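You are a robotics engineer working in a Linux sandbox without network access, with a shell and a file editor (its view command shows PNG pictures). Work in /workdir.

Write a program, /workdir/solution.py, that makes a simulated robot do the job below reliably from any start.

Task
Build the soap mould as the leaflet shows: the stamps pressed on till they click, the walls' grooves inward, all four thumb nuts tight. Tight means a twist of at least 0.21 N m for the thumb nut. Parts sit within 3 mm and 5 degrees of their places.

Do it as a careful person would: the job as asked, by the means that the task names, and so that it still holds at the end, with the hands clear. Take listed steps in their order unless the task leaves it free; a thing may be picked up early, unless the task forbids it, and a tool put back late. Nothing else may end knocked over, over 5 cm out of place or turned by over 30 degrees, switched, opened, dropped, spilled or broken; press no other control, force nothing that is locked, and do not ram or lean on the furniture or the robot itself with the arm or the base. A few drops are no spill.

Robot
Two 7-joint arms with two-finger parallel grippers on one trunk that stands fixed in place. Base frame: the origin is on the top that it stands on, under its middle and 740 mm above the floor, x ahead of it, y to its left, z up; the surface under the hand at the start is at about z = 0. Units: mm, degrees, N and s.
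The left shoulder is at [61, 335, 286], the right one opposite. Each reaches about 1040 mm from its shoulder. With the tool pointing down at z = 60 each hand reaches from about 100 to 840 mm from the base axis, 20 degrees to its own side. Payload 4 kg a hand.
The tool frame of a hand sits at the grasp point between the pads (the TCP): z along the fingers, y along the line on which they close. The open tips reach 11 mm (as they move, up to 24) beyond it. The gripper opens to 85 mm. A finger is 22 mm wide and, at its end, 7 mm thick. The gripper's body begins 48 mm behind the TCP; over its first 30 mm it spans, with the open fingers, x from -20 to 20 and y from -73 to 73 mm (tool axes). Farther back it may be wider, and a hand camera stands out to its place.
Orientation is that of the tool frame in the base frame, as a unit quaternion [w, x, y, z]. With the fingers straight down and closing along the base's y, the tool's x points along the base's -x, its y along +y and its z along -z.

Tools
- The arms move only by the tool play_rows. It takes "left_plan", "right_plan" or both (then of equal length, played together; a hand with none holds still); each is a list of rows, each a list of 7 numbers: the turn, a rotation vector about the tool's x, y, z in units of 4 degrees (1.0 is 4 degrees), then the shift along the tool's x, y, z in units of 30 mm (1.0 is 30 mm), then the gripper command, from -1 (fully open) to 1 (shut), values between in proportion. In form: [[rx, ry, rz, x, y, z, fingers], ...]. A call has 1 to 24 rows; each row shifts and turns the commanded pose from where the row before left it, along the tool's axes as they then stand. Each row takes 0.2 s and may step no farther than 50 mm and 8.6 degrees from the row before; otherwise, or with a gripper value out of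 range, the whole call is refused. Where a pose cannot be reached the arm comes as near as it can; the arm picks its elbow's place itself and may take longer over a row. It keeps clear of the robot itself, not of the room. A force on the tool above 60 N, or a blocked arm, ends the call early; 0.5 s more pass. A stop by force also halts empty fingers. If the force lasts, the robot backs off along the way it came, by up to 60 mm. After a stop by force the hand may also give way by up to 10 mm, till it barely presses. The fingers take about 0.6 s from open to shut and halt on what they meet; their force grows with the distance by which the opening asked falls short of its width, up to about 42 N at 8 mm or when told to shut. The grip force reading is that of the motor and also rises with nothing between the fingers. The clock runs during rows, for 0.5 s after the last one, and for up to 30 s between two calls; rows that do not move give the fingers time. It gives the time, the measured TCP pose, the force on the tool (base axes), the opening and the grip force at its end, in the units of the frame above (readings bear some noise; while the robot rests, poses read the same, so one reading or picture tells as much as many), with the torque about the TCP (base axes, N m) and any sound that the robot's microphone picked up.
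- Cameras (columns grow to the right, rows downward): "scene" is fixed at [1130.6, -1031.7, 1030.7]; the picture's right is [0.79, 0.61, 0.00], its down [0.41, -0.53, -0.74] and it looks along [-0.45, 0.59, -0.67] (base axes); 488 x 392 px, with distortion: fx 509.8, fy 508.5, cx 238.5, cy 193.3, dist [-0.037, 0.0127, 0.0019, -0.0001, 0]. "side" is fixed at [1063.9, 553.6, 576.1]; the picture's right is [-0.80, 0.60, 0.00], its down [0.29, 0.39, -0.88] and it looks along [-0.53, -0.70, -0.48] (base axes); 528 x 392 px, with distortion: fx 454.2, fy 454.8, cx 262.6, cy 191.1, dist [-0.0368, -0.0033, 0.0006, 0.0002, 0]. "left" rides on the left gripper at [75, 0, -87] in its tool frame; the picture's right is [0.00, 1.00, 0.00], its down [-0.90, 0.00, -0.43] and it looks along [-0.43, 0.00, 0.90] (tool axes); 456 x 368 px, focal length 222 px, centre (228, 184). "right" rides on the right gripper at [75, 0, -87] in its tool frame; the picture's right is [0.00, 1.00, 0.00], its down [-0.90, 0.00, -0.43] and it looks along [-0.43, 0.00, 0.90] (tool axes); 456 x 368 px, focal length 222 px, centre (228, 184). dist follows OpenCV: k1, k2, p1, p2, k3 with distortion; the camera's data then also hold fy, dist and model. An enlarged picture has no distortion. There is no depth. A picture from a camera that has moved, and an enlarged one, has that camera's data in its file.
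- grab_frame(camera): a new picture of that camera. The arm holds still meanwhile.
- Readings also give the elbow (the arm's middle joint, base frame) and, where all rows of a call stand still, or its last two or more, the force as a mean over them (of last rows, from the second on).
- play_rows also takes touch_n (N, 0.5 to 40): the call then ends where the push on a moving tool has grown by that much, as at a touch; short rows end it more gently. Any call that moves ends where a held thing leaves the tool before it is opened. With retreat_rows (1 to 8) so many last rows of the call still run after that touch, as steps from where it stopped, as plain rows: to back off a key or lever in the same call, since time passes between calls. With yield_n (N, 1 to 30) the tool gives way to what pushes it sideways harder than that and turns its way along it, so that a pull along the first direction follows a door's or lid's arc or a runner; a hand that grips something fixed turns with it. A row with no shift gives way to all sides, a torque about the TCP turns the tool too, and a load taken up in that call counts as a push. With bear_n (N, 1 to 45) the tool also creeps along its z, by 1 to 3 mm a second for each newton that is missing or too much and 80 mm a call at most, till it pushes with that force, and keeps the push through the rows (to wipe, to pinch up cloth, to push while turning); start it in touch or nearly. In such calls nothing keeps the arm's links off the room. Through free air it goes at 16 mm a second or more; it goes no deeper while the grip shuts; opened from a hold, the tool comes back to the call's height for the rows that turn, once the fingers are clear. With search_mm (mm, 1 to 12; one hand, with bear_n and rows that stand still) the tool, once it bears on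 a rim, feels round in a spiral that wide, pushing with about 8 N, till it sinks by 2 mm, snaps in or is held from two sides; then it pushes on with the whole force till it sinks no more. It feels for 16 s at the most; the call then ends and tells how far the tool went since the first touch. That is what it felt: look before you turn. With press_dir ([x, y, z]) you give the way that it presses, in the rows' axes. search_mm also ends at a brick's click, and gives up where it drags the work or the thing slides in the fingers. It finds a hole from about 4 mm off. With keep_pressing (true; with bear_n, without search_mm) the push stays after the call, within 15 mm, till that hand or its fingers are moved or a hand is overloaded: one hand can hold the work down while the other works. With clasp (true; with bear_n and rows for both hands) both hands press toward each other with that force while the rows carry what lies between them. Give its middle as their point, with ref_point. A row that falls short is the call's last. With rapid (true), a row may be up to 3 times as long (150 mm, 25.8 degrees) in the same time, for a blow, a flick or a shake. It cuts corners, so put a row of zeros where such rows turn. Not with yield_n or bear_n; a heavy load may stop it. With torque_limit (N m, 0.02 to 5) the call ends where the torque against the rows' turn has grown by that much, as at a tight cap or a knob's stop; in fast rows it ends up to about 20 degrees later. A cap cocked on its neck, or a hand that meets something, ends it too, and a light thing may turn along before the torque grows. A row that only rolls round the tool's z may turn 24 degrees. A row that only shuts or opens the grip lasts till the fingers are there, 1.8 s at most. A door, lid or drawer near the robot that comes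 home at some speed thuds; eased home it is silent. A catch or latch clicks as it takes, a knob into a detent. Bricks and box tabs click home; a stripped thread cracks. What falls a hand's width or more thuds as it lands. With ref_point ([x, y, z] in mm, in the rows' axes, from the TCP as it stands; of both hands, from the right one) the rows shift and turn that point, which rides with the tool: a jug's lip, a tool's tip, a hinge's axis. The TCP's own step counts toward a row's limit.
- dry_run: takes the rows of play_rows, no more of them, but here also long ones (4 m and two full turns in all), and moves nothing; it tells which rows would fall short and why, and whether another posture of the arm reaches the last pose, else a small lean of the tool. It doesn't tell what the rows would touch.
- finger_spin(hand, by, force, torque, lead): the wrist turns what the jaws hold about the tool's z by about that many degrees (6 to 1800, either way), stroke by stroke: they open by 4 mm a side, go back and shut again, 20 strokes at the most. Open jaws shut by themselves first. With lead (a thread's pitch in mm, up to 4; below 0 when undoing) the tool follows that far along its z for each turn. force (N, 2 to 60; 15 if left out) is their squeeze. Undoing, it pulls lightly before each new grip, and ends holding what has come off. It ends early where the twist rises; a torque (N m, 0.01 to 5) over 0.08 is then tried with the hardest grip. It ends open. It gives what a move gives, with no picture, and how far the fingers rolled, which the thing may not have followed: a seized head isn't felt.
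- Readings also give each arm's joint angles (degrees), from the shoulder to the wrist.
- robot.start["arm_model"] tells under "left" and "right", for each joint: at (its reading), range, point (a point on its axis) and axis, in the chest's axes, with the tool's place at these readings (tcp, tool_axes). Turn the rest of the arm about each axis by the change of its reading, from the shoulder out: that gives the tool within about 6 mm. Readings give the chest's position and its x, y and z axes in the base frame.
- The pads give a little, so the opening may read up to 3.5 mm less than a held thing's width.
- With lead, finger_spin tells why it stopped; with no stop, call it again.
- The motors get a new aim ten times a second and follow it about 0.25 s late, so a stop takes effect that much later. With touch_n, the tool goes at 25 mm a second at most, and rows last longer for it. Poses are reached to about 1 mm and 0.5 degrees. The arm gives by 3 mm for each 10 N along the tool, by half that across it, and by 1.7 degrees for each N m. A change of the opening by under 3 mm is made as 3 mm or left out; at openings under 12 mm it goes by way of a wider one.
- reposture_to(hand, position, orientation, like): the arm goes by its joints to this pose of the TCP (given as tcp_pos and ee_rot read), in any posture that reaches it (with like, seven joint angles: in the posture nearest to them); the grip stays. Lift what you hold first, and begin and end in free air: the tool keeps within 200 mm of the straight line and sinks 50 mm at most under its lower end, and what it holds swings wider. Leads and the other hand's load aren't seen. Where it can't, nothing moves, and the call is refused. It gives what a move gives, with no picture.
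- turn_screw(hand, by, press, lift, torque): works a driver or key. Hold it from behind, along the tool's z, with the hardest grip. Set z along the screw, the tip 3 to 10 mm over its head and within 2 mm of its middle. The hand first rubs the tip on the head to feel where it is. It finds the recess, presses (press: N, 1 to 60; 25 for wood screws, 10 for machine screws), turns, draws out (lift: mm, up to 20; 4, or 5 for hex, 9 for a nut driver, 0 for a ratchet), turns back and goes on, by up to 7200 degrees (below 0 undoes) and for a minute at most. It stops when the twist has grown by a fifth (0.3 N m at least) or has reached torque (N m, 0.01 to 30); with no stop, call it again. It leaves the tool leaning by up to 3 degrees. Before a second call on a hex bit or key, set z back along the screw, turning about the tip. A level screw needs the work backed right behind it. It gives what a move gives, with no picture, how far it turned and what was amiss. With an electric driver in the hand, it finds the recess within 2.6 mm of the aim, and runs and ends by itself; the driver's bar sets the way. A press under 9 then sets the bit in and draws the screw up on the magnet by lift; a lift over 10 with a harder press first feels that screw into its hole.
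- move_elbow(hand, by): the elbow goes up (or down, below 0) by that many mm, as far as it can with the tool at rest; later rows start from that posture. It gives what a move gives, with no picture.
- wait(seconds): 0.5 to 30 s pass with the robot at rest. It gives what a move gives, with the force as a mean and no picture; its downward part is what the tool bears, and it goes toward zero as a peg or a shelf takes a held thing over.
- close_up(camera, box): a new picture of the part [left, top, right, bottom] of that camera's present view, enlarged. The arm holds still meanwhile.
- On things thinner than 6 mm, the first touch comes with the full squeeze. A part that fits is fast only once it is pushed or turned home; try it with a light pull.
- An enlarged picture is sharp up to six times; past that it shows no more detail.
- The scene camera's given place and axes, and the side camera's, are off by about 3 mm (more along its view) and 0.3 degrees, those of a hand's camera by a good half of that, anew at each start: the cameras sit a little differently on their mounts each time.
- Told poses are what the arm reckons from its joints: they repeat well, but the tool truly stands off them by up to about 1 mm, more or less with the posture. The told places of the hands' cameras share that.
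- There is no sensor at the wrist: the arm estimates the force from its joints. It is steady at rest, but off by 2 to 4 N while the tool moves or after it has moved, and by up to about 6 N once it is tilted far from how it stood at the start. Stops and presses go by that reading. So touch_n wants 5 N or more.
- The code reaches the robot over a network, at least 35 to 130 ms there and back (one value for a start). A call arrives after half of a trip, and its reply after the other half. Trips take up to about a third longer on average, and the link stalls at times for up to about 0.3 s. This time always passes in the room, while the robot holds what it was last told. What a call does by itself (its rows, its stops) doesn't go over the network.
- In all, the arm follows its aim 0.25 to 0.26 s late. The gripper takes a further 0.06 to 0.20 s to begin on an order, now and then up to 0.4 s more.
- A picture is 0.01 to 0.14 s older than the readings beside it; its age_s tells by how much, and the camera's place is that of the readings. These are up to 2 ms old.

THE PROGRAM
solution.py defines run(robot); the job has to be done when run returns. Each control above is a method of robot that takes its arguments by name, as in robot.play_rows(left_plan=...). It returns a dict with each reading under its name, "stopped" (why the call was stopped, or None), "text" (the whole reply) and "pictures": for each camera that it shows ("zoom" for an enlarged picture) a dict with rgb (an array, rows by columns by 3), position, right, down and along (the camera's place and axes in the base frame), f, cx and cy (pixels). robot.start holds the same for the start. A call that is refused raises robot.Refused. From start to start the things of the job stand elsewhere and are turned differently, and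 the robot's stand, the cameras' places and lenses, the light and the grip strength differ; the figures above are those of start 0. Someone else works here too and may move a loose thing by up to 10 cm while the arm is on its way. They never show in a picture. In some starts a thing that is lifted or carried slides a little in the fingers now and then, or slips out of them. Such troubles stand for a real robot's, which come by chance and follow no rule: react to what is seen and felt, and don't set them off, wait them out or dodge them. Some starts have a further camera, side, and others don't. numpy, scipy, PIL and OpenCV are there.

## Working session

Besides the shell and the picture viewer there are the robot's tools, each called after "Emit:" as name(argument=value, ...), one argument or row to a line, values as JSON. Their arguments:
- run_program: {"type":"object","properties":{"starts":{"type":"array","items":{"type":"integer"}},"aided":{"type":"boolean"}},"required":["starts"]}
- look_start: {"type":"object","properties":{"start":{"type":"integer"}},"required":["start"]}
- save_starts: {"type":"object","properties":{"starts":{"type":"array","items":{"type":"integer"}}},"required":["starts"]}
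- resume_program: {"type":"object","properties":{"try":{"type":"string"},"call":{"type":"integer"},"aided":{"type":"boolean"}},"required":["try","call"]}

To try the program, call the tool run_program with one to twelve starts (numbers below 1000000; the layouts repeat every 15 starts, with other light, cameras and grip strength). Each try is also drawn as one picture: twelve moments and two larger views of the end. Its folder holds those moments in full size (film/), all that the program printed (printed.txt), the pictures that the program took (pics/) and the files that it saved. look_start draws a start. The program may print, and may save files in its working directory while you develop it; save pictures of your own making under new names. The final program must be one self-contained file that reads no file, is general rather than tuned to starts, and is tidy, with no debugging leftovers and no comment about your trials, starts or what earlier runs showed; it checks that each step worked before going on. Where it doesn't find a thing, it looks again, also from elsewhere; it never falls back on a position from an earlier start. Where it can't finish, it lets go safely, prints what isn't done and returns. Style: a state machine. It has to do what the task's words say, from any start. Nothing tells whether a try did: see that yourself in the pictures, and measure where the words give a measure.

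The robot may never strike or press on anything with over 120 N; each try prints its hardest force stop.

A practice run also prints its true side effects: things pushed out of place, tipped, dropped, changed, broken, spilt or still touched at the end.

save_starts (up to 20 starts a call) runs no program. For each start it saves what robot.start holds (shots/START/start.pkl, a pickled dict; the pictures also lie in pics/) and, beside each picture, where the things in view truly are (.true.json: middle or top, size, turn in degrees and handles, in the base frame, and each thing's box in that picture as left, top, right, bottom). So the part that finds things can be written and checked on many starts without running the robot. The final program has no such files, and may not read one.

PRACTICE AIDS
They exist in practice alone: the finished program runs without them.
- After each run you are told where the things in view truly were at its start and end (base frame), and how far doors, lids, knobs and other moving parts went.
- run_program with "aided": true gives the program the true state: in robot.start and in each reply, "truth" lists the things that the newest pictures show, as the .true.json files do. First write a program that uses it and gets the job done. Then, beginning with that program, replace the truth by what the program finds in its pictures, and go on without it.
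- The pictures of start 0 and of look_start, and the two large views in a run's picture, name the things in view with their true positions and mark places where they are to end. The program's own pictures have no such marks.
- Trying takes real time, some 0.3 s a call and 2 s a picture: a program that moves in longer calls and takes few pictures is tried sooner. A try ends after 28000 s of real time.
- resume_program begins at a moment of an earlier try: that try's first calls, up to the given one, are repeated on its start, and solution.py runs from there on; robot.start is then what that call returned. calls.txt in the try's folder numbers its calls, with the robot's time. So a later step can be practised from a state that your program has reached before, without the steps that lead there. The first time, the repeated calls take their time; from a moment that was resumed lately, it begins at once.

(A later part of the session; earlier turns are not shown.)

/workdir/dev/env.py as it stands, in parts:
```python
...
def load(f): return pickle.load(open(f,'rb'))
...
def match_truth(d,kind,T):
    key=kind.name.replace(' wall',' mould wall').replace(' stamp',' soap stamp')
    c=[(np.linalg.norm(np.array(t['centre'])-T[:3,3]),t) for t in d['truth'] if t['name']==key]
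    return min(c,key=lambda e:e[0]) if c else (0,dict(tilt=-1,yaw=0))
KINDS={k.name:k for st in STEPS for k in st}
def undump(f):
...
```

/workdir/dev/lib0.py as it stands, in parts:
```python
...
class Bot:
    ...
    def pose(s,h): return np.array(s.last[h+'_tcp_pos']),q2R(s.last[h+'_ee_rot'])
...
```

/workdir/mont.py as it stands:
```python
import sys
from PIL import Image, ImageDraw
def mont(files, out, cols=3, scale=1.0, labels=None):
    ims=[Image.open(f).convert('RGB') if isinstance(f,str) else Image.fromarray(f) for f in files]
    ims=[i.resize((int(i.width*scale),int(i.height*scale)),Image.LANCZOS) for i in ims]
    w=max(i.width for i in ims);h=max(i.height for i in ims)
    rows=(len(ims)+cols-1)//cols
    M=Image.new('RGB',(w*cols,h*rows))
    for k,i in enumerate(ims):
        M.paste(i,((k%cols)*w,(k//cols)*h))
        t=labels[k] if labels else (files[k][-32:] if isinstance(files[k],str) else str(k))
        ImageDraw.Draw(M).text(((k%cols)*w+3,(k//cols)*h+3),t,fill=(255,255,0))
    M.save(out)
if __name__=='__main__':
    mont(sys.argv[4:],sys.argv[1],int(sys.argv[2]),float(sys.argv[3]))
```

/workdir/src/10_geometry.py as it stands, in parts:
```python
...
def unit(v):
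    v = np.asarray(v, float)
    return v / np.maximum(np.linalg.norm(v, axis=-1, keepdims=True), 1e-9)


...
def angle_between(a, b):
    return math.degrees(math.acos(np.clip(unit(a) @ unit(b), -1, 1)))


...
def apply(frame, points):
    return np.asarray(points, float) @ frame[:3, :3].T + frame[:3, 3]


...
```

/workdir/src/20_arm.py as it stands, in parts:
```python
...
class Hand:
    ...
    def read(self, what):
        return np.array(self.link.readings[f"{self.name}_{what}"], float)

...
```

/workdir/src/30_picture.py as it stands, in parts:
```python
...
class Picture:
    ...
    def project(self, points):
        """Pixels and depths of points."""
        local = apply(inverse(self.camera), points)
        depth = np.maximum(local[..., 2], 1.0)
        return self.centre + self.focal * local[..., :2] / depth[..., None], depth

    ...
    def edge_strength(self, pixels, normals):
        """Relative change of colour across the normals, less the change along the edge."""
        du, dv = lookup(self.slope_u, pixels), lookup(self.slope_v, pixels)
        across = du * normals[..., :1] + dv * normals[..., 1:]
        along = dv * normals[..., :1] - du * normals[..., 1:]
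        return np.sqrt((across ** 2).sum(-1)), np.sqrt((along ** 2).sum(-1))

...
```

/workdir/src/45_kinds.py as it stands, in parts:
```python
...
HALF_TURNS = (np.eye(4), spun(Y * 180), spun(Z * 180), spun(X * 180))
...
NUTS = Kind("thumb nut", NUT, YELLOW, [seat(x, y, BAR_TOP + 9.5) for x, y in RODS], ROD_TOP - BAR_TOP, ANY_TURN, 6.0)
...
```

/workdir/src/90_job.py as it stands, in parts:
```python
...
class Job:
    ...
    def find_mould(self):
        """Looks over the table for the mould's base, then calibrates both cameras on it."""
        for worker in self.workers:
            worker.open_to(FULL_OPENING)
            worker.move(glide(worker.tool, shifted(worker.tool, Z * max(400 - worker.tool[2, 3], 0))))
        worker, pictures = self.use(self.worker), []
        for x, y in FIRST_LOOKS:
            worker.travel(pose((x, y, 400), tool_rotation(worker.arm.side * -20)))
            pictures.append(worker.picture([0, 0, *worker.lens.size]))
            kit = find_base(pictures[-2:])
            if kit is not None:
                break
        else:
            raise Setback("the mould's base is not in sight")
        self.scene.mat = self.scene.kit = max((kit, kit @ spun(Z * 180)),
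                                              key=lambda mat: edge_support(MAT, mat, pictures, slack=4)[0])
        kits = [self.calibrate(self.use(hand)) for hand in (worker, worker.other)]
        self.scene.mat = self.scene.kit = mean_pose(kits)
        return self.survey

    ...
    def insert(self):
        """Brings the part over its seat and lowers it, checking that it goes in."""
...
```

Emit:
run_program(
  starts=[15,16,18,20,22,23,24,25,26,27,28,29],
)

```text
start 15: the program ran to its end; ended at 345 s after 187 calls; force stops 0; side effects: none; picture: runs/020_start15/film.png
truly, at the start (base frame, mm): soap mould base middle [432.0, -137.0, 60.0], turned 81.0 degrees; long mould wall middle [335.0, -511.0, 37.0], turned 6.0 degrees; short mould wall middle [399.0, -367.0, 37.0], turned 171.0 degrees; long mould wall middle [349.0, -408.0, 37.0], turned -7.0 degrees; short mould wall middle [408.0, -312.0, 37.0], turned 171.0 degrees; long divider middle [460.0, 31.0, 35.0], turned 171.0 degrees; cross divider middle [466.0, 70.0, 35.0], turned 171.0 degrees; clamp bar middle [479.0, 159.0, 30.0], turned 171.0 degrees; cross divider middle [472.0, 110.0, 35.0], turned 171.0 degrees; clamp bar middle [489.0, 222.0, 30.0], turned 171.0 degrees; lavender soap stamp middle [502.0, -554.0, 13.0], turned 168.0 degrees; mint soap stamp middle [665.0, -98.0, 15.0], turned -166.0 degrees; honey soap stamp middle [641.0, -266.0, 15.0], turned -93.0 degrees; honey soap stamp middle [591.0, 52.0, 20.0], turned 46.0 degrees; mint soap stamp middle [632.0, -332.0, 14.0], turned -111.0 degrees; lavender soap stamp middle [574.0, -543.0, 20.0], turned 53.0 degrees
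truly, at the end (base frame, mm): soap mould base middle [432.0, -137.0, 60.0], turned 81.0 degrees; long mould wall middle [335.0, -511.0, 37.0], turned 6.0 degrees; short mould wall middle [399.0, -367.0, 37.0], turned 171.0 degrees; long mould wall middle [349.0, -408.0, 37.0], turned -7.0 degrees; short mould wall middle [408.0, -312.0, 37.0], turned 171.0 degrees; long divider middle [460.0, 31.0, 35.0], turned 171.0 degrees; cross divider middle [466.0, 70.0, 35.0], turned 171.0 degrees; clamp bar middle [479.0, 159.0, 30.0], turned 171.0 degrees; cross divider middle [472.0, 110.0, 35.0], turned 171.0 degrees; clamp bar middle [489.0, 222.0, 30.0], turned 171.0 degrees; lavender soap stamp middle [502.0, -554.0, 13.0], turned 168.0 degrees; mint soap stamp middle [665.0, -98.0, 15.0], turned -166.0 degrees; honey soap stamp middle [641.0, -266.0, 15.0], turned -93.0 degrees; honey soap stamp middle [591.0, 52.0, 20.0], turned 46.0 degrees; mint soap stamp middle [632.0, -332.0, 14.0], turned -111.0 degrees; lavender soap stamp middle [574.0, -543.0, 20.0], turned 53.0 degrees
home 0 setbacks 0 real 968

start 16: the program ran to its end; ended at 374 s after 211 calls; force stops 0; side effects: none; picture: runs/020_start16/film.png
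truly, at the start (base frame, mm): soap mould base middle [492.0, 32.0, 60.0], turned 100.0 degrees; long mould wall middle [610.0, -403.0, 11.0], turned -171.0 degrees; short mould wall middle [556.0, -250.0, 37.0], turned -172.0 degrees; long mould wall middle [637.0, -286.0, 37.0], turned 12.0 degrees; short mould wall middle [525.0, -141.0, 37.0], turned -170.0 degrees; long divider middle [465.0, 200.0, 35.0], turned -170.0 degrees; cross divider middle [458.0, 239.0, 35.0], turned -170.0 degrees; clamp bar middle [442.0, 328.0, 30.0], turned -170.0 degrees; cross divider middle [451.0, 279.0, 35.0], turned -170.0 degrees; clamp bar middle [431.0, 391.0, 30.0], turned -170.0 degrees; lavender soap stamp middle [649.0, -140.0, 20.0], turned 104.0 degrees; mint soap stamp middle [707.0, -133.0, 20.0], turned 100.0 degrees; honey soap stamp middle [639.0, -2.0, 20.0], turned 100.0 degrees; honey soap stamp middle [715.0, 9.0, 20.0], turned -168.0 degrees; mint soap stamp middle [714.0, -73.0, 20.0], turned -19.0 degrees; lavender soap stamp middle [696.0, -212.0, 20.0], turned 17.0 degrees
truly, at the end (base frame, mm): soap mould base middle [492.0, 32.0, 60.0], turned 100.0 degrees; long mould wall middle [610.0, -403.0, 11.0], turned -171.0 degrees; short mould wall middle [556.0, -250.0, 37.0], turned -172.0 degrees; long mould wall middle [637.0, -286.0, 37.0], turned 12.0 degrees; short mould wall middle [525.0, -141.0, 37.0], turned -170.0 degrees; long divider middle [465.0, 200.0, 35.0], turned -170.0 degrees; cross divider middle [458.0, 239.0, 35.0], turned -170.0 degrees; clamp bar middle [442.0, 328.0, 30.0], turned -170.0 degrees; cross divider middle [451.0, 279.0, 35.0], turned -170.0 degrees; clamp bar middle [431.0, 391.0, 30.0], turned -170.0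 degrees; lavender soap stamp middle [649.0, -140.0, 20.0], turned 104.0 degrees; mint soap stamp middle [707.0, -133.0, 20.0], turned 100.0 degrees; honey soap stamp middle [639.0, -2.0, 20.0], turned 100.0 degrees; honey soap stamp middle [715.0, 9.0, 20.0], turned -168.0 degrees; mint soap stamp middle [714.0, -73.0, 20.0], turned -19.0 degrees; lavender soap stamp middle [696.0, -212.0, 20.0], turned 17.0 degrees
Setback 16 the right camera does not show the base clearly
home 0 setbacks 1 real 1040

start 18: the program ran to its end; ended at 330 s after 188 calls; force stops 0; side effects: none; picture: runs/020_start18/film.png
truly, at the start (base frame, mm): soap mould base middle [483.0, -17.0, 60.0], turned 96.0 degrees; long mould wall middle [475.0, -425.0, 34.0], turned -20.0 degrees; short mould wall middle [509.0, -248.0, 37.0], turned -174.0 degrees; long mould wall middle [423.0, -293.0, 37.0], turned -171.0 degrees; short mould wall middle [503.0, -192.0, 37.0], turned -174.0 degrees; long divider middle [467.0, 152.0, 35.0], turned -174.0 degrees; cross divider middle [463.0, 192.0, 35.0], turned -174.0 degrees; clamp bar middle [454.0, 281.0, 30.0], turned -174.0 degrees; cross divider middle [459.0, 232.0, 35.0], turned -174.0 degrees; clamp bar middle [447.0, 345.0, 30.0], turned -174.0 degrees; lavender soap stamp middle [724.0, -334.0, 20.0], turned 9.0 degrees; mint soap stamp middle [612.0, 96.0, 20.0], turned 29.0 degrees; honey soap stamp middle [674.0, 48.0, 20.0], turned 83.0 degrees; honey soap stamp middle [661.0, -51.0, 20.0], turned -93.0 degrees; mint soap stamp middle [645.0, -156.0, 20.0], turned 16.0 degrees; lavender soap stamp middle [605.0, -302.0, 20.0], turned 119.0 degrees
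truly, at the end (base frame, mm): soap mould base middle [483.0, -17.0, 60.0], turned 96.0 degrees; long mould wall middle [475.0, -425.0, 34.0], turned -20.0 degrees; short mould wall middle [509.0, -248.0, 37.0], turned -174.0 degrees; long mould wall middle [423.0, -293.0, 37.0], turned -171.0 degrees; short mould wall middle [503.0, -192.0, 37.0], turned -174.0 degrees; long divider middle [467.0, 152.0, 35.0], turned -174.0 degrees; cross divider middle [463.0, 192.0, 35.0], turned -174.0 degrees; clamp bar middle [454.0, 281.0, 30.0], turned -174.0 degrees; cross divider middle [459.0, 232.0, 35.0], turned -174.0 degrees; clamp bar middle [447.0, 345.0, 30.0], turned -174.0 degrees; lavender soap stamp middle [724.0, -334.0, 20.0], turned 9.0 degrees; mint soap stamp middle [612.0, 96.0, 20.0], turned 29.0 degrees; honey soap stamp middle [674.0, 48.0, 20.0], turned 83.0 degrees; honey soap stamp middle [661.0, -51.0, 20.0], turned -93.0 degrees; mint soap stamp middle [645.0, -156.0, 20.0], turned 16.0 degrees; lavender soap stamp middle [605.0, -302.0, 20.0], turned 119.0 degrees
home 0 setbacks 0 real 972

start 20: the program ran to its end; ended at 322 s after 189 calls; force stops 0; side effects: none; picture: runs/020_start20/film.png
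truly, at the start (base frame, mm): soap mould base middle [469.0, 17.0, 60.0], turned 85.0 degrees; long mould wall middle [377.0, -363.0, 37.0], turned 8.0 degrees; short mould wall middle [398.0, -233.0, 37.0], turned 177.0 degrees; long mould wall middle [458.0, -279.0, 37.0], turned 175.0 degrees; short mould wall middle [454.0, -159.0, 37.0], turned 175.0 degrees; long divider middle [487.0, 186.0, 35.0], turned 175.0 degrees; cross divider middle [491.0, 226.0, 35.0], turned 175.0 degrees; clamp bar middle [500.0, 315.0, 30.0], turned 175.0 degrees; cross divider middle [495.0, 265.0, 35.0], turned 175.0 degrees; clamp bar middle [506.0, 379.0, 30.0], turned 175.0 degrees; lavender soap stamp middle [629.0, -402.0, 13.0], turned -61.0 degrees; mint soap stamp middle [625.0, -171.0, 20.0], turned -173.0 degrees; honey soap stamp middle [700.0, 79.0, 15.0], turned -128.0 degrees; honey soap stamp middle [719.0, 220.0, 13.0], turned -46.0 degrees; mint soap stamp middle [681.0, -282.0, 6.0], turned -20.0 degrees; lavender soap stamp middle [681.0, -138.0, 14.0], turned -132.0 degrees
truly, at the end (base frame, mm): soap mould base middle [469.0, 17.0, 60.0], turned 85.0 degrees; long mould wall middle [377.0, -363.0, 37.0], turned 8.0 degrees; short mould wall middle [398.0, -233.0, 37.0], turned 177.0 degrees; long mould wall middle [458.0, -279.0, 37.0], turned 175.0 degrees; short mould wall middle [454.0, -159.0, 37.0], turned 175.0 degrees; long divider middle [487.0, 186.0, 35.0], turned 175.0 degrees; cross divider middle [491.0, 226.0, 35.0], turned 175.0 degrees; clamp bar middle [500.0, 315.0, 30.0], turned 175.0 degrees; cross divider middle [495.0, 265.0, 35.0], turned 175.0 degrees; clamp bar middle [506.0, 379.0, 30.0], turned 175.0 degrees; lavender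 soap stamp middle [629.0, -402.0, 13.0], turned -61.0 degrees; mint soap stamp middle [625.0, -171.0, 20.0], turned -173.0 degrees; honey soap stamp middle [700.0, 79.0, 15.0], turned -128.0 degrees; honey soap stamp middle [719.0, 220.0, 13.0], turned -46.0 degrees; mint soap stamp middle [681.0, -282.0, 6.0], turned -20.0 degrees; lavender soap stamp middle [681.0, -138.0, 14.0], turned -132.0 degrees
home 0 setbacks 0 real 955

start 22: the program ran to its end; ended at 331 s after 188 calls; force stops 0; side effects: none; picture: runs/020_start22/film.png
truly, at the start (base frame, mm): soap mould base middle [448.0, -34.0, 60.0], turned 78.0 degrees; long mould wall middle [393.0, -436.0, 35.0], turned -157.0 degrees; short mould wall middle [402.0, -262.0, 37.0], turned 168.0 degrees; long mould wall middle [404.0, -327.0, 37.0], turned 168.0 degrees; short mould wall middle [414.0, -207.0, 37.0], turned 168.0 degrees; long divider middle [484.0, 132.0, 35.0], turned 168.0 degrees; cross divider middle [492.0, 171.0, 35.0], turned 168.0 degrees; clamp bar middle [510.0, 259.0, 30.0], turned 168.0 degrees; cross divider middle [500.0, 210.0, 35.0], turned 168.0 degrees; clamp bar middle [523.0, 322.0, 30.0], turned 168.0 degrees; lavender soap stamp middle [601.0, -396.0, 15.0], turned -163.0 degrees; mint soap stamp middle [599.0, -185.0, 20.0], turned -43.0 degrees; honey soap stamp middle [602.0, 113.0, 20.0], turned -19.0 degrees; honey soap stamp middle [617.0, -130.0, 20.0], turned -110.0 degrees; mint soap stamp middle [649.0, -215.0, 6.0], turned -103.0 degrees; lavender soap stamp middle [676.0, -39.0, 14.0], turned 43.0 degrees
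truly, at the end (base frame, mm): soap mould base middle [448.0, -34.0, 60.0], turned 78.0 degrees; long mould wall middle [393.0, -436.0, 35.0], turned -157.0 degrees; short mould wall middle [402.0, -262.0, 37.0], turned 168.0 degrees; long mould wall middle [404.0, -327.0, 37.0], turned 168.0 degrees; short mould wall middle [414.0, -207.0, 37.0], turned 168.0 degrees; long divider middle [484.0, 132.0, 35.0], turned 168.0 degrees; cross divider middle [492.0, 171.0, 35.0], turned 168.0 degrees; clamp bar middle [510.0, 259.0, 30.0], turned 168.0 degrees; cross divider middle [500.0, 210.0, 35.0], turned 168.0 degrees; clamp bar middle [523.0, 322.0, 30.0], turned 168.0 degrees; lavender soap stamp middle [601.0, -396.0, 15.0], turned -163.0 degrees; mint soap stamp middle [599.0, -185.0, 20.0], turned -43.0 degrees; honey soap stamp middle [602.0, 113.0, 20.0], turned -19.0 degrees; honey soap stamp middle [617.0, -130.0, 20.0], turned -110.0 degrees; mint soap stamp middle [649.0, -215.0, 6.0], turned -103.0 degrees; lavender soap stamp middle [676.0, -39.0, 14.0], turned 43.0 degrees
home 0 setbacks 0 real 963

start 23: the program ran to its end; ended at 346 s after 192 calls; force stops 0; side effects: none; picture: runs/020_start23/film.png
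truly, at the start (base frame, mm): soap mould base middle [369.0, -7.0, 60.0], turned 135.0 degrees; long mould wall middle [674.0, -291.0, 20.0], turned 65.0 degrees; short mould wall middle [533.0, -170.0, 37.0], turned -135.0 degrees; long mould wall middle [589.0, -205.0, 37.0], turned -135.0 degrees; short mould wall middle [543.0, -110.0, 37.0], turned -135.0 degrees; long divider middle [250.0, 115.0, 35.0], turned -135.0 degrees; cross divider middle [222.0, 143.0, 35.0], turned -135.0 degrees; clamp bar middle [159.0, 207.0, 30.0], turned -135.0 degrees; cross divider middle [194.0, 172.0, 35.0], turned -135.0 degrees; clamp bar middle [114.0, 253.0, 30.0], turned -135.0 degrees; lavender soap stamp middle [730.0, -113.0, 20.0], turned 135.0 degrees; mint soap stamp middle [627.0, 9.0, 20.0], turned -89.0 degrees; honey soap stamp middle [630.0, -86.0, 20.0], turned 53.0 degrees; honey soap stamp middle [282.0, 245.0, 20.0], turned 171.0 degrees; mint soap stamp middle [591.0, 71.0, 20.0], turned -80.0 degrees; lavender soap stamp middle [743.0, -59.0, 13.0], turned -172.0 degrees
truly, at the end (base frame, mm): soap mould base middle [369.0, -7.0, 60.0], turned 135.0 degrees; long mould wall middle [674.0, -291.0, 20.0], turned 65.0 degrees; short mould wall middle [533.0, -170.0, 37.0], turned -135.0 degrees; long mould wall middle [589.0, -205.0, 37.0], turned -135.0 degrees; short mould wall middle [543.0, -110.0, 37.0], turned -135.0 degrees; long divider middle [250.0, 115.0, 35.0], turned -135.0 degrees; cross divider middle [222.0, 143.0, 35.0], turned -135.0 degrees; clamp bar middle [159.0, 207.0, 30.0], turned -135.0 degrees; cross divider middle [194.0, 172.0, 35.0], turned -135.0 degrees; clamp bar middle [114.0, 253.0, 30.0], turned -135.0 degrees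; lavender soap stamp middle [730.0, -113.0, 20.0], turned 135.0 degrees; mint soap stamp middle [627.0, 9.0, 20.0], turned -89.0 degrees; honey soap stamp middle [630.0, -86.0, 20.0], turned 53.0 degrees; honey soap stamp middle [282.0, 245.0, 20.0], turned 171.0 degrees; mint soap stamp middle [591.0, 71.0, 20.0], turned -80.0 degrees; lavender soap stamp middle [743.0, -59.0, 13.0], turned -172.0 degrees
home 0 setbacks 0 real 987

start 24: the program ran to its end; ended at 382 s after 203 calls; force stops 0; side effects: none; picture: runs/020_start24/film.png
truly, at the start (base frame, mm): soap mould base middle [413.0, -35.0, 60.0], turned 140.0 degrees; long mould wall middle [700.0, -250.0, 37.0], turned -130.0 degrees; short mould wall middle [594.0, -181.0, 37.0], turned -130.0 degrees; long mould wall middle [609.0, -269.0, 37.0], turned 41.0 degrees; short mould wall middle [807.0, -223.0, 6.0], turned -130.0 degrees; long divider middle [284.0, 75.0, 35.0], turned -130.0 degrees; cross divider middle [253.0, 100.0, 35.0], turned -130.0 degrees; clamp bar middle [183.0, 157.0, 30.0], turned -130.0 degrees; cross divider middle [222.0, 125.0, 35.0], turned -130.0 degrees; clamp bar middle [134.0, 198.0, 30.0], turned -130.0 degrees; lavender soap stamp middle [817.0, -77.0, 14.0], turned 176.0 degrees; mint soap stamp middle [599.0, 50.0, 20.0], turned -122.0 degrees; honey soap stamp middle [563.0, 171.0, 6.0], turned -164.0 degrees; honey soap stamp middle [394.0, 272.0, 15.0], turned -42.0 degrees; mint soap stamp middle [667.0, -91.0, 20.0], turned 123.0 degrees; lavender soap stamp middle [708.0, -22.0, 20.0], turned -125.0 degrees
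truly, at the end (base frame, mm): soap mould base middle [413.0, -35.0, 60.0], turned 140.0 degrees; long mould wall middle [700.0, -250.0, 37.0], turned -130.0 degrees; short mould wall middle [594.0, -181.0, 37.0], turned -130.0 degrees; long mould wall middle [609.0, -269.0, 37.0], turned 41.0 degrees; short mould wall middle [807.0, -223.0, 6.0], turned -130.0 degrees; long divider middle [284.0, 75.0, 35.0], turned -130.0 degrees; cross divider middle [253.0, 100.0, 35.0], turned -130.0 degrees; clamp bar middle [183.0, 157.0, 30.0], turned -130.0 degrees; cross divider middle [222.0, 125.0, 35.0], turned -130.0 degrees; clamp bar middle [134.0, 198.0, 30.0], turned -130.0 degrees; lavender soap stamp middle [817.0, -77.0, 14.0], turned 176.0 degrees; mint soap stamp middle [599.0, 50.0, 20.0], turned -122.0 degrees; honey soap stamp middle [563.0, 171.0, 6.0], turned -164.0 degrees; honey soap stamp middle [394.0, 272.0, 15.0], turned -42.0 degrees; mint soap stamp middle [667.0, -91.0, 20.0], turned 123.0 degrees; lavender soap stamp middle [708.0, -22.0, 20.0], turned -125.0 degrees
home 0 setbacks 0 real 1057

start 25: the program ran to its end; ended at 353 s after 191 calls; force stops 0; side effects: none; picture: runs/020_start25/film.png
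truly, at the start (base frame, mm): soap mould base middle [432.0, -39.0, 60.0], turned 76.0 degrees; long mould wall middle [331.0, -469.0, 11.0], turned 160.0 degrees; short mould wall middle [379.0, -264.0, 37.0], turned 166.0 degrees; long mould wall middle [378.0, -330.0, 37.0], turned 166.0 degrees; short mould wall middle [392.0, -210.0, 37.0], turned 166.0 degrees; long divider middle [475.0, 126.0, 35.0], turned 166.0 degrees; cross divider middle [485.0, 165.0, 35.0], turned 166.0 degrees; clamp bar middle [506.0, 252.0, 30.0], turned 166.0 degrees; cross divider middle [494.0, 204.0, 35.0], turned 166.0 degrees; clamp bar middle [521.0, 314.0, 30.0], turned 166.0 degrees; lavender soap stamp middle [621.0, -225.0, 14.0], turned 91.0 degrees; mint soap stamp middle [603.0, -288.0, 14.0], turned -93.0 degrees; honey soap stamp middle [540.0, -285.0, 20.0], turned 38.0 degrees; honey soap stamp middle [625.0, -73.0, 20.0], turned 33.0 degrees; mint soap stamp middle [586.0, -352.0, 15.0], turned 42.0 degrees; lavender soap stamp middle [582.0, -158.0, 20.0], turned 34.0 degrees
truly, at the end (base frame, mm): soap mould base middle [432.0, -39.0, 60.0], turned 76.0 degrees; long mould wall middle [331.0, -469.0, 11.0], turned 160.0 degrees; short mould wall middle [379.0, -264.0, 37.0], turned 166.0 degrees; long mould wall middle [378.0, -330.0, 37.0], turned 166.0 degrees; short mould wall middle [392.0, -210.0, 37.0], turned 166.0 degrees; long divider middle [475.0, 126.0, 35.0], turned 166.0 degrees; cross divider middle [485.0, 165.0, 35.0], turned 166.0 degrees; clamp bar middle [506.0, 252.0, 30.0], turned 166.0 degrees; cross divider middle [494.0, 204.0, 35.0], turned 166.0 degrees; clamp bar middle [521.0, 314.0, 30.0], turned 166.0 degrees; lavender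 soap stamp middle [621.0, -225.0, 14.0], turned 91.0 degrees; mint soap stamp middle [603.0, -288.0, 14.0], turned -93.0 degrees; honey soap stamp middle [540.0, -285.0, 20.0], turned 38.0 degrees; honey soap stamp middle [625.0, -73.0, 20.0], turned 33.0 degrees; mint soap stamp middle [586.0, -352.0, 15.0], turned 42.0 degrees; lavender soap stamp middle [582.0, -158.0, 20.0], turned 34.0 degrees
home 0 setbacks 0 real 981

start 26: the program ran to its end; ended at 327 s after 183 calls; force stops 0; side effects: none; picture: runs/020_start26/film.png
truly, at the start (base frame, mm): soap mould base middle [456.0, -16.0, 60.0], turned 105.0 degrees; long mould wall middle [493.0, -401.0, 37.0], turned 21.0 degrees; short mould wall middle [517.0, -240.0, 37.0], turned -165.0 degrees; long mould wall middle [547.0, -298.0, 37.0], turned -165.0 degrees; short mould wall middle [503.0, -186.0, 37.0], turned -165.0 degrees; long divider middle [415.0, 149.0, 35.0], turned -165.0 degrees; cross divider middle [405.0, 187.0, 35.0], turned -165.0 degrees; clamp bar middle [382.0, 274.0, 30.0], turned -165.0 degrees; cross divider middle [394.0, 226.0, 35.0], turned -165.0 degrees; clamp bar middle [365.0, 336.0, 30.0], turned -165.0 degrees; lavender soap stamp middle [771.0, -348.0, 14.0], turned 130.0 degrees; mint soap stamp middle [723.0, -289.0, 20.0], turned 33.0 degrees; honey soap stamp middle [675.0, 95.0, 6.0], turned -116.0 degrees; honey soap stamp middle [681.0, 41.0, 6.0], turned -92.0 degrees; mint soap stamp middle [671.0, -38.0, 20.0], turned -124.0 degrees; lavender soap stamp middle [623.0, -79.0, 20.0], turned 141.0 degrees
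truly, at the end (base frame, mm): soap mould base middle [456.0, -16.0, 60.0], turned 105.0 degrees; long mould wall middle [493.0, -401.0, 37.0], turned 21.0 degrees; short mould wall middle [517.0, -240.0, 37.0], turned -165.0 degrees; long mould wall middle [547.0, -298.0, 37.0], turned -165.0 degrees; short mould wall middle [503.0, -186.0, 37.0], turned -165.0 degrees; long divider middle [415.0, 149.0, 35.0], turned -165.0 degrees; cross divider middle [405.0, 187.0, 35.0], turned -165.0 degrees; clamp bar middle [382.0, 274.0, 30.0], turned -165.0 degrees; cross divider middle [394.0, 226.0, 35.0], turned -165.0 degrees; clamp bar middle [365.0, 336.0, 30.0], turned -165.0 degrees; lavender soap stamp middle [771.0, -348.0, 14.0], turned 130.0 degrees; mint soap stamp middle [723.0, -289.0, 20.0], turned 33.0 degrees; honey soap stamp middle [675.0, 95.0, 6.0], turned -116.0 degrees; honey soap stamp middle [681.0, 41.0, 6.0], turned -92.0 degrees; mint soap stamp middle [671.0, -38.0, 20.0], turned -124.0 degrees; lavender soap stamp middle [623.0, -79.0, 20.0], turned 141.0 degrees
home 0 setbacks 0 real 937

start 27: the program ran to its end; ended at 334 s after 188 calls; force stops 0; side effects: none; picture: runs/020_start27/film.png
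truly, at the start (base frame, mm): soap mould base middle [469.0, -34.0, 60.0], turned 89.0 degrees; long mould wall middle [477.0, -392.0, 37.0], turned 179.0 degrees; short mould wall middle [693.0, -244.0, 23.0], turned -87.0 degrees; long mould wall middle [468.0, -344.0, 37.0], turned -2.0 degrees; short mould wall middle [466.0, -210.0, 37.0], turned 179.0 degrees; long divider middle [475.0, 136.0, 35.0], turned 179.0 degrees; cross divider middle [476.0, 176.0, 35.0], turned 179.0 degrees; clamp bar middle [478.0, 266.0, 30.0], turned 179.0 degrees; cross divider middle [477.0, 216.0, 35.0], turned 179.0 degrees; clamp bar middle [480.0, 330.0, 30.0], turned 179.0 degrees; lavender soap stamp middle [501.0, -434.0, 14.0], turned -111.0 degrees; mint soap stamp middle [532.0, -270.0, 20.0], turned 154.0 degrees; honey soap stamp middle [694.0, -105.0, 14.0], turned 48.0 degrees; honey soap stamp middle [701.0, 142.0, 13.0], turned 101.0 degrees; mint soap stamp middle [640.0, 26.0, 20.0], turned 108.0 degrees; lavender soap stamp middle [657.0, -391.0, 20.0], turned 74.0 degrees
truly, at the end (base frame, mm): soap mould base middle [469.0, -34.0, 60.0], turned 89.0 degrees; long mould wall middle [477.0, -392.0, 37.0], turned 179.0 degrees; short mould wall middle [693.0, -244.0, 23.0], turned -87.0 degrees; long mould wall middle [468.0, -344.0, 37.0], turned -2.0 degrees; short mould wall middle [466.0, -210.0, 37.0], turned 179.0 degrees; long divider middle [475.0, 136.0, 35.0], turned 179.0 degrees; cross divider middle [476.0, 176.0, 35.0], turned 179.0 degrees; clamp bar middle [478.0, 266.0, 30.0], turned 179.0 degrees; cross divider middle [477.0, 216.0, 35.0], turned 179.0 degrees; clamp bar middle [480.0, 330.0, 30.0], turned 179.0 degrees; lavender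 soap stamp middle [501.0, -434.0, 14.0], turned -111.0 degrees; mint soap stamp middle [532.0, -270.0, 20.0], turned 154.0 degrees; honey soap stamp middle [694.0, -105.0, 14.0], turned 48.0 degrees; honey soap stamp middle [701.0, 142.0, 13.0], turned 101.0 degrees; mint soap stamp middle [640.0, 26.0, 20.0], turned 108.0 degrees; lavender soap stamp middle [657.0, -391.0, 20.0], turned 74.0 degrees
home 0 setbacks 0 real 959

start 28: the program ran to its end; ended at 338 s after 189 calls; force stops 0; side effects: none; picture: runs/020_start28/film.png
truly, at the start (base frame, mm): soap mould base middle [472.0, 55.0, 60.0], turned 84.0 degrees; long mould wall middle [470.0, -389.0, 11.0], turned 173.0 degrees; short mould wall middle [452.0, -176.0, 37.0], turned 174.0 degrees; long mould wall middle [460.0, -241.0, 37.0], turned 174.0 degrees; short mould wall middle [457.0, -121.0, 37.0], turned 174.0 degrees; long divider middle [491.0, 224.0, 35.0], turned 174.0 degrees; cross divider middle [495.0, 263.0, 35.0], turned 174.0 degrees; clamp bar middle [504.0, 353.0, 30.0], turned 174.0 degrees; cross divider middle [499.0, 303.0, 35.0], turned 174.0 degrees; clamp bar middle [510.0, 417.0, 30.0], turned 174.0 degrees; lavender soap stamp middle [680.0, -231.0, 6.0], turned -111.0 degrees; mint soap stamp middle [633.0, -63.0, 20.0], turned -43.0 degrees; honey soap stamp middle [667.0, -337.0, 6.0], turned 110.0 degrees; honey soap stamp middle [744.0, 228.0, 6.0], turned -109.0 degrees; mint soap stamp middle [572.0, -210.0, 20.0], turned 68.0 degrees; lavender soap stamp middle [608.0, -151.0, 20.0], turned -101.0 degrees
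truly, at the end (base frame, mm): soap mould base middle [472.0, 55.0, 60.0], turned 84.0 degrees; long mould wall middle [470.0, -389.0, 11.0], turned 173.0 degrees; short mould wall middle [452.0, -176.0, 37.0], turned 174.0 degrees; long mould wall middle [460.0, -241.0, 37.0], turned 174.0 degrees; short mould wall middle [457.0, -121.0, 37.0], turned 174.0 degrees; long divider middle [491.0, 224.0, 35.0], turned 174.0 degrees; cross divider middle [495.0, 263.0, 35.0], turned 174.0 degrees; clamp bar middle [504.0, 353.0, 30.0], turned 174.0 degrees; cross divider middle [499.0, 303.0, 35.0], turned 174.0 degrees; clamp bar middle [510.0, 417.0, 30.0], turned 174.0 degrees; lavender soap stamp middle [680.0, -231.0, 6.0], turned -111.0 degrees; mint soap stamp middle [633.0, -63.0, 20.0], turned -43.0 degrees; honey soap stamp middle [667.0, -337.0, 6.0], turned 110.0 degrees; honey soap stamp middle [744.0, 228.0, 6.0], turned -109.0 degrees; mint soap stamp middle [572.0, -210.0, 20.0], turned 68.0 degrees; lavender soap stamp middle [608.0, -151.0, 20.0], turned -101.0 degrees
home 0 setbacks 0 real 926

start 29: the program ran to its end; ended at 337 s after 187 calls; force stops 0; side effects: none; picture: runs/020_start29/film.png
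truly, at the start (base frame, mm): soap mould base middle [407.0, -69.0, 60.0], turned 83.0 degrees; long mould wall middle [360.0, -453.0, 37.0], turned 176.0 degrees; short mould wall middle [380.0, -299.0, 37.0], turned 173.0 degrees; long mould wall middle [387.0, -364.0, 37.0], turned 173.0 degrees; short mould wall middle [387.0, -244.0, 37.0], turned 173.0 degrees; long divider middle [431.0, 99.0, 35.0], turned 173.0 degrees; cross divider middle [436.0, 139.0, 35.0], turned 173.0 degrees; clamp bar middle [447.0, 228.0, 30.0], turned 173.0 degrees; cross divider middle [441.0, 179.0, 35.0], turned 173.0 degrees; clamp bar middle [455.0, 292.0, 30.0], turned 173.0 degrees; lavender soap stamp middle [400.0, -411.0, 20.0], turned -4.0 degrees; mint soap stamp middle [611.0, -309.0, 6.0], turned -124.0 degrees; honey soap stamp middle [611.0, -179.0, 20.0], turned 51.0 degrees; honey soap stamp middle [605.0, -60.0, 20.0], turned 34.0 degrees; mint soap stamp middle [587.0, -428.0, 15.0], turned -164.0 degrees; lavender soap stamp middle [505.0, -307.0, 20.0], turned 55.0 degrees
truly, at the end (base frame, mm): soap mould base middle [407.0, -69.0, 60.0], turned 83.0 degrees; long mould wall middle [360.0, -453.0, 37.0], turned 176.0 degrees; short mould wall middle [380.0, -299.0, 37.0], turned 173.0 degrees; long mould wall middle [387.0, -364.0, 37.0], turned 173.0 degrees; short mould wall middle [387.0, -244.0, 37.0], turned 173.0 degrees; long divider middle [431.0, 99.0, 35.0], turned 173.0 degrees; cross divider middle [436.0, 139.0, 35.0], turned 173.0 degrees; clamp bar middle [447.0, 228.0, 30.0], turned 173.0 degrees; cross divider middle [441.0, 179.0, 35.0], turned 173.0 degrees; clamp bar middle [455.0, 292.0, 30.0], turned 173.0 degrees; lavender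 soap stamp middle [400.0, -411.0, 20.0], turned -4.0 degrees; mint soap stamp middle [611.0, -309.0, 6.0], turned -124.0 degrees; honey soap stamp middle [611.0, -179.0, 20.0], turned 51.0 degrees; honey soap stamp middle [605.0, -60.0, 20.0], turned 34.0 degrees; mint soap stamp middle [587.0, -428.0, 15.0], turned -164.0 degrees; lavender soap stamp middle [505.0, -307.0, 20.0], turned 55.0 degrees
home 0 setbacks 0 real 978
```

```bash
cd /workdir; du -sh runs; for d in runs/020_*; do echo $d $(grep -o "found [0-9]* of [0-9]*" $d/log.txt) $(grep -c "inspect d" $d/log.txt) $(grep -h "SETBACK\|REPOST" $d/log.txt) $(stat -c %y $d/log.txt | cut -c12-19); done; head -5 runs/020_start16/log.txt | cut -c1-200
```

```text
970M	runs
runs/020_start15 found 9 of 9 found 9 of 10 17 SETBACK reposture_to was refused: it found no way there; nothing moved REPOSTURE right [ 46.5 41.4 -25.7 27.3 18.4 113.1 -44. ] 21:16:23
runs/020_start16 found 9 of 9 found 10 of 10 19 SETBACK the right camera does not show the base clearly 21:18:15
runs/020_start18 found 9 of 9 found 10 of 10 19 21:18:00
runs/020_start20 found 9 of 9 found 10 of 10 19 SETBACK the long divider is not where it was 21:17:40
runs/020_start22 found 9 of 9 found 10 of 10 19 21:17:49
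runs/020_start23 found 9 of 9 found 10 of 10 14 REPOSTURE left [ 160.6 21.8 -156.9 100.7 8.7 99.6 132.5] SETBACK reposture_to was refused: it found no way there; nothing moved SETBACK reposture_to was refused: it found no way there; nothing moved SETBACK reposture_to was refused: it found no way there; nothing moved SETBACK reposture_to was refused: it found no way there; nothing moved REPOSTURE right [-82.1 17.2 -50.6 71.6 13.2 97. 84.5] SETBACK reposture_to was refused: it found no way there; nothing moved 21:17:25
runs/020_start24 found 9 of 9 found 10 of 10 15 SETBACK reposture_to was refused: it found no way there; nothing moved SETBACK reposture_to was refused: it found no way there; nothing moved SETBACK reposture_to was refused: it found no way there; nothing moved SETBACK reposture_to was refused: it found no way there; nothing moved 21:18:36
runs/020_start25 found 9 of 9 found 10 of 10 19 21:16:36
runs/020_start26 found 9 of 9 found 9 of 10 18 21:15:50
runs/020_start27 found 9 of 9 found 10 of 10 19 21:16:59
runs/020_start28 found 9 of 9 found 10 of 10 19 21:15:39
runs/020_start29 found 9 of 9 found 10 of 10 19 21:18:06
[0 t0 r0 c0] find_mould  right
  SETBACK the right camera does not show the base clearly
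[16 t27 r63 c2] recover  right
[23 t42 r91 c2] find_mould  right
    cal right [-0.82  0.77  2.52 -0.21 -0.11 -0.06] [ 0.62 -0.91 -0.44  0.01  0.01  0.01] [0.07 0.08]
```

```bash
cd /workdir && cat > dev/ev1.py <<'E'
exec(open('/workdir/dev/env.py').read())
def truth(s):
    T={}
    for f in glob.glob(f'/workdir/shots/{s%15}/pics/*.true.json'):
        t=json.load(open(f)); t=t if isinstance(t,list) else t['things']
        for x in t: T[x['name'],tuple(x['centre'])]=x
    return dict(truth=list(T.values()))
STARTS=[15,16,18,20,22,23,24,25,26,27,28,29]
E
cat > /tmp/t5.py <<'E'
exec(open('/workdir/dev/ev1.py').read())
for s in STARTS:
    tr=truth(s); out=[]
    for f in sorted(glob.glob(f'/workdir/runs/020_start{s}/p*_insp.pkl')):
        d=load(f); r=d['result']; kind=KINDS[(d.get('kind') or r[1])[1]]; T=r[-1]
        e,t=match_truth(tr,kind,T); tilt=angle_between(T[:3,2],Z)
        if kind is NUTS: out.append(f"{f[-12:-9]}:nut {r[0]:.2f} {tilt:.0f}")
        elif e>2 or r[0]<.72 or (abs(tilt-t['tilt'])>2.5 and kind.name!='clamp bar'): out.append(f"{f[-12:-9]}:{kind.name} {r[0]:.2f} e{e:.1f} {tilt:.0f}/{t['tilt']}")
    print(s,'; '.join(out))
E
timeout 200 python3 -u /tmp/t5.py
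```

```text
15 004:lavender stamp 0.88 e2.5 34/34; 007:lavender stamp 0.81 e2.2 0/0; 019:short wall 0.81 e1.8 178/0; 029:honey stamp 0.88 e2.1 89/90; 037:nut 0.73 91; 039:cross divider 0.71 e1.6 2/0; 044:nut 0.77 0; 047:nut 0.77 62
16 020:short wall 0.80 e0.7 3/0; 038:nut 0.85 58; 040:long divider 0.73 e1.2 3/0; 042:cross divider 0.76 e0.7 3/0; 044:cross divider 0.74 e1.4 3/0; 047:nut 0.87 1; 052:nut 0.87 1; 057:nut 0.90 0
18 023:short wall 0.80 e0.8 3/0; 038:nut 0.73 28; 040:long divider 0.75 e1.6 3/0; 042:cross divider 0.78 e0.5 3/0; 045:nut 0.78 1; 047:cross divider 0.74 e0.5 3/0; 050:nut 0.69 1; 057:nut 0.81 38
20 008:long wall 0.86 e2.2 0/0; 019:short wall 0.87 e2.5 1/0; 026:short wall 0.76 e2.1 1/0; 035:nut 0.90 0; 037:long divider 0.41 e19.5 74/0; 040:nut 0.89 0; 045:cross divider 0.76 e0.8 3/0; 052:nut 0.88 0; 057:nut 0.76 180
22 032:lavender stamp 0.72 e0.7 44/44; 035:nut 0.88 1; 043:nut 0.82 34; 046:nut 0.84 34; 053:nut 0.89 0
23 013:short wall 0.81 e0.6 3/0; 025:long divider 0.65 e3.6 9/0; 027:cross divider 0.72 e1.9 4/0; 029:cross divider 0.79 e1.1 3/0; 034:nut 0.80 1; 042:nut 0.89 0
24 013:short wall 0.77 e1.1 3/0; 020:cross divider 0.76 e1.1 3/0; 025:nut 0.85 1; 028:nut 0.83 1; 033:honey stamp 0.88 e1.7 0/180; 038:nut 0.86 0; 041:nut 0.74 30
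25 038:nut 0.89 0; 041:nut 0.70 55; 045:cross divider 0.77 e1.3 3/0; 048:nut 0.85 1; 050:cross divider 0.78 e1.2 3/0; 053:nut 0.88 1
26 023:short wall 0.78 e1.5 178/0; 042:nut 0.74 180; 045:nut 0.89 0; 054:nut 0.86 1
27 026:short wall 0.81 e0.8 3/0; 032:nut 0.82 33; 035:nut 0.85 33; 041:nut 0.85 36; 043:long divider 0.80 e0.7 3/0; 051:cross divider 0.77 e1.2 3/0; 053:cross divider 0.74 e1.1 3/0
28 025:short wall 0.83 e1.5 3/0; 032:short wall 0.82 e1.3 3/0; 038:nut 0.85 33; 041:nut 0.84 1; 046:honey stamp 0.90 e1.3 0/180; 049:nut 0.92 0
29 008:mint stamp 0.57 e1.2 52/49; 018:mint stamp 0.86 e2.4 0/0; 021:lavender stamp 0.88 e2.2 1/0; 025:short wall 0.78 e2.3 2/0; 029:short wall 0.78 e2.1 2/0; 032:honey stamp 0.85 e2.4 1/0; 035:nut 0.76 0; 041:nut 0.85 0; 045:cross divider 0.89 e2.4 1/0; 047:cross divider 0.90 e2.5 0/0; 050:nut 0.84 1; 057:nut 0.87 0
```

```bash
cd /workdir && cat > dev/vw.py <<'E'
"""python3 dev/vw.py RUN COLS SCALE start:n,n-m ... -> v/a.png"""
import sys,glob; sys.path.insert(0,'/workdir')
from mont import mont
fs=[];ls=[]
for a in sys.argv[4:]:
    s,ns=a.split(':')
    for n in ns.split(','):
        r=[int(x) for x in n.split('-')]
        for k in range(r[0],r[-1]+1):
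            for f in glob.glob(f'/workdir/runs/{sys.argv[1]}_start{s}/d{k:03d}_*.jpg'): fs.append(f); ls.append(f'{s}:{k}')
mont(fs,'/workdir/v/a.png',int(sys.argv[2]),float(sys.argv[3]),ls)
E
python3 dev/vw.py 020 6 0.6 15:35-37,45-47 16:36-38 18:36-38 22:41-43 25:39-41 20:55-57 24:31-33
```

```text
(no output)
```

View /workdir/v/a.png

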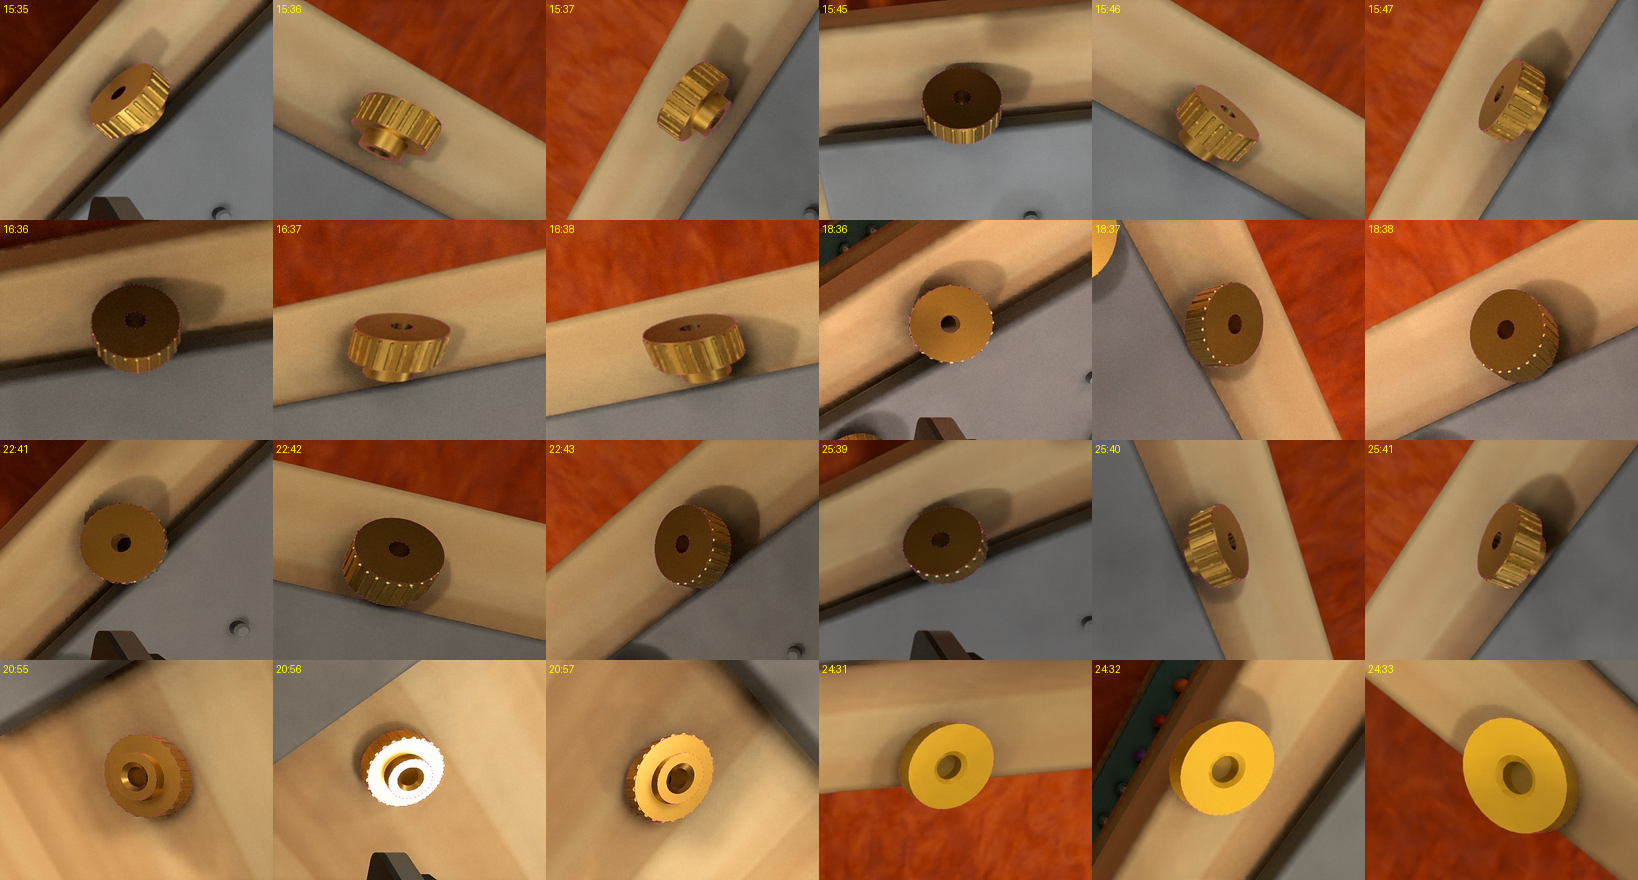

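```bash
cd /workdir && cat > /tmp/t6.py <<'E'
exec(open('/workdir/dev/ev1.py').read())
R=np.arange(2,14.1,.5); A=np.linspace(0,2*np.pi,72,endpoint=False)
print(R); seen={}
for s in STARTS:
    tr=truth(s)
    for f in sorted(glob.glob(f'/workdir/runs/020_start{s}/p*_insp.pkl')):
        d=load(f); r=d['result']
        if 'kind' in d or 'stamp' not in r[1][1]: continue
        d=undump(f); _,kind,T=d['result']; e,t=match_truth(tr,kind,T)
        key=(kind.name,round(t['tilt']/45))
        seen[key]=seen.get(key,0)+1
        if seen[key]>2: continue
        if t['tilt']>170: T=T@HALF_TURNS[1]@pose(Z*.8)
        for side,z in((1,5.2),(-1,-6)):
            prof=[]
            for p in d['pictures']:
                if unit(p.eye-T[:3,3])@T[:3,2]*side<.3: continue
                pts=np.stack([R[:,None]*np.cos(A),R[:,None]*np.sin(A),z+0*R[:,None]*A],-1)
                a,b=p.edge_strength(p.project(apply(T,pts))[0],np.array([1.,0]))
                prof.append(np.hypot(a,b).mean(1))
            if prof: print(s,kind.name[:5],t['tilt'],side,len(prof),(np.mean(prof,0)*1000).round().astype(int))
E
timeout 200 python3 -u /tmp/t6.py
```

```text
[ 2.   2.5  3.   3.5  4.   4.5  5.   5.5  6.   6.5  7.   7.5  8.   8.5  9.   9.5 10.  10.5 11.  11.5 12.  12.5 13.  13.5 14. ]
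15 laven 34 1 3 [46 44 31 24  9  8  9 14 25 33 42 40 43 38 35 34 35 30 27 24 16 16 16 21 26]
15 laven 0 1 3 [40 63 43 23  7  4  4 13 26 41 43 44 44 40 35 35 37 34 35 28 19  9  8 35 35]
15 mint  39 1 3 [43 56 46 15 13 11 11 11 26 37 48 50 49 51 50 47 46 38 36 33 35 25 15 16 60]
15 honey 90 1 1 [ 69  56  48  45  46  47  49  56  66  67  61  66  72  72  62  58  71  93 101  92  64  46  40  35  44]
15 honey 90 -1 1 [ 55  41  37  32  29  27  30  84 184 108  40  23  22  23  23  21  21  26  36  42  39  35  34  36  37]
15 honey 0 1 3 [37 66 43 20  5  4  5 11 23 43 45 42 42 35 30 30 32 33 31 28 19 10  6 31 40]
16 laven 0 1 3 [34 64 37 20  6  6  6 10 20 41 45 39 42 36 34 35 37 37 32 31 18 10  8 43 50]
16 mint  0 1 3 [34 60 39 23  8  7  7 13 24 43 44 42 43 37 33 31 34 32 31 29 19 12  9 32 39]
16 mint  0 1 3 [38 59 36 20  8  6  7 12 24 42 43 42 42 36 32 31 34 32 31 28 17 10  8 30 38]
16 honey 0 1 3 [26 47 31 18  6  6  6  9 20 36 36 34 36 31 29 28 28 30 28 29 18 10  7 29 48]
20 laven 34 1 3 [43 47 35 13  9  8  8 11 21 30 38 36 36 36 32 32 30 30 29 26 17 15 18 19 44]
20 honey 51 1 3 [52 52 38 27 17 16 14 20 30 42 53 58 57 57 56 55 49 47 41 38 42 32 19 32 46]
20 honey 33 1 3 [40 57 48 17 13 10 10 12 28 39 47 43 46 44 47 43 37 39 33 34 26 18 16 18 46]
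24 honey 180 -1 3 [ 27  22  26 105  95  70  57  39  65   6   4   4   4   3   4   4   3   3   3   3   3   3   3   4   5]
25 mint  48 1 3 [52 64 32 24 15 14 13 19 33 46 54 58 57 55 54 56 50 43 40 36 31 31 21 27 42]
28 honey 180 -1 3 [ 34  31  30 105 109  76  57  51  75   8   7   7   7   7   7   7   7   7   7   7   7   7   7   7   8]
```

```bash
cd /workdir && python3 dev/vw.py 020 3 1.0 15:16,17,19 26:21,23 16:42 20:36,37 23:24
```

```text
(no output)
```

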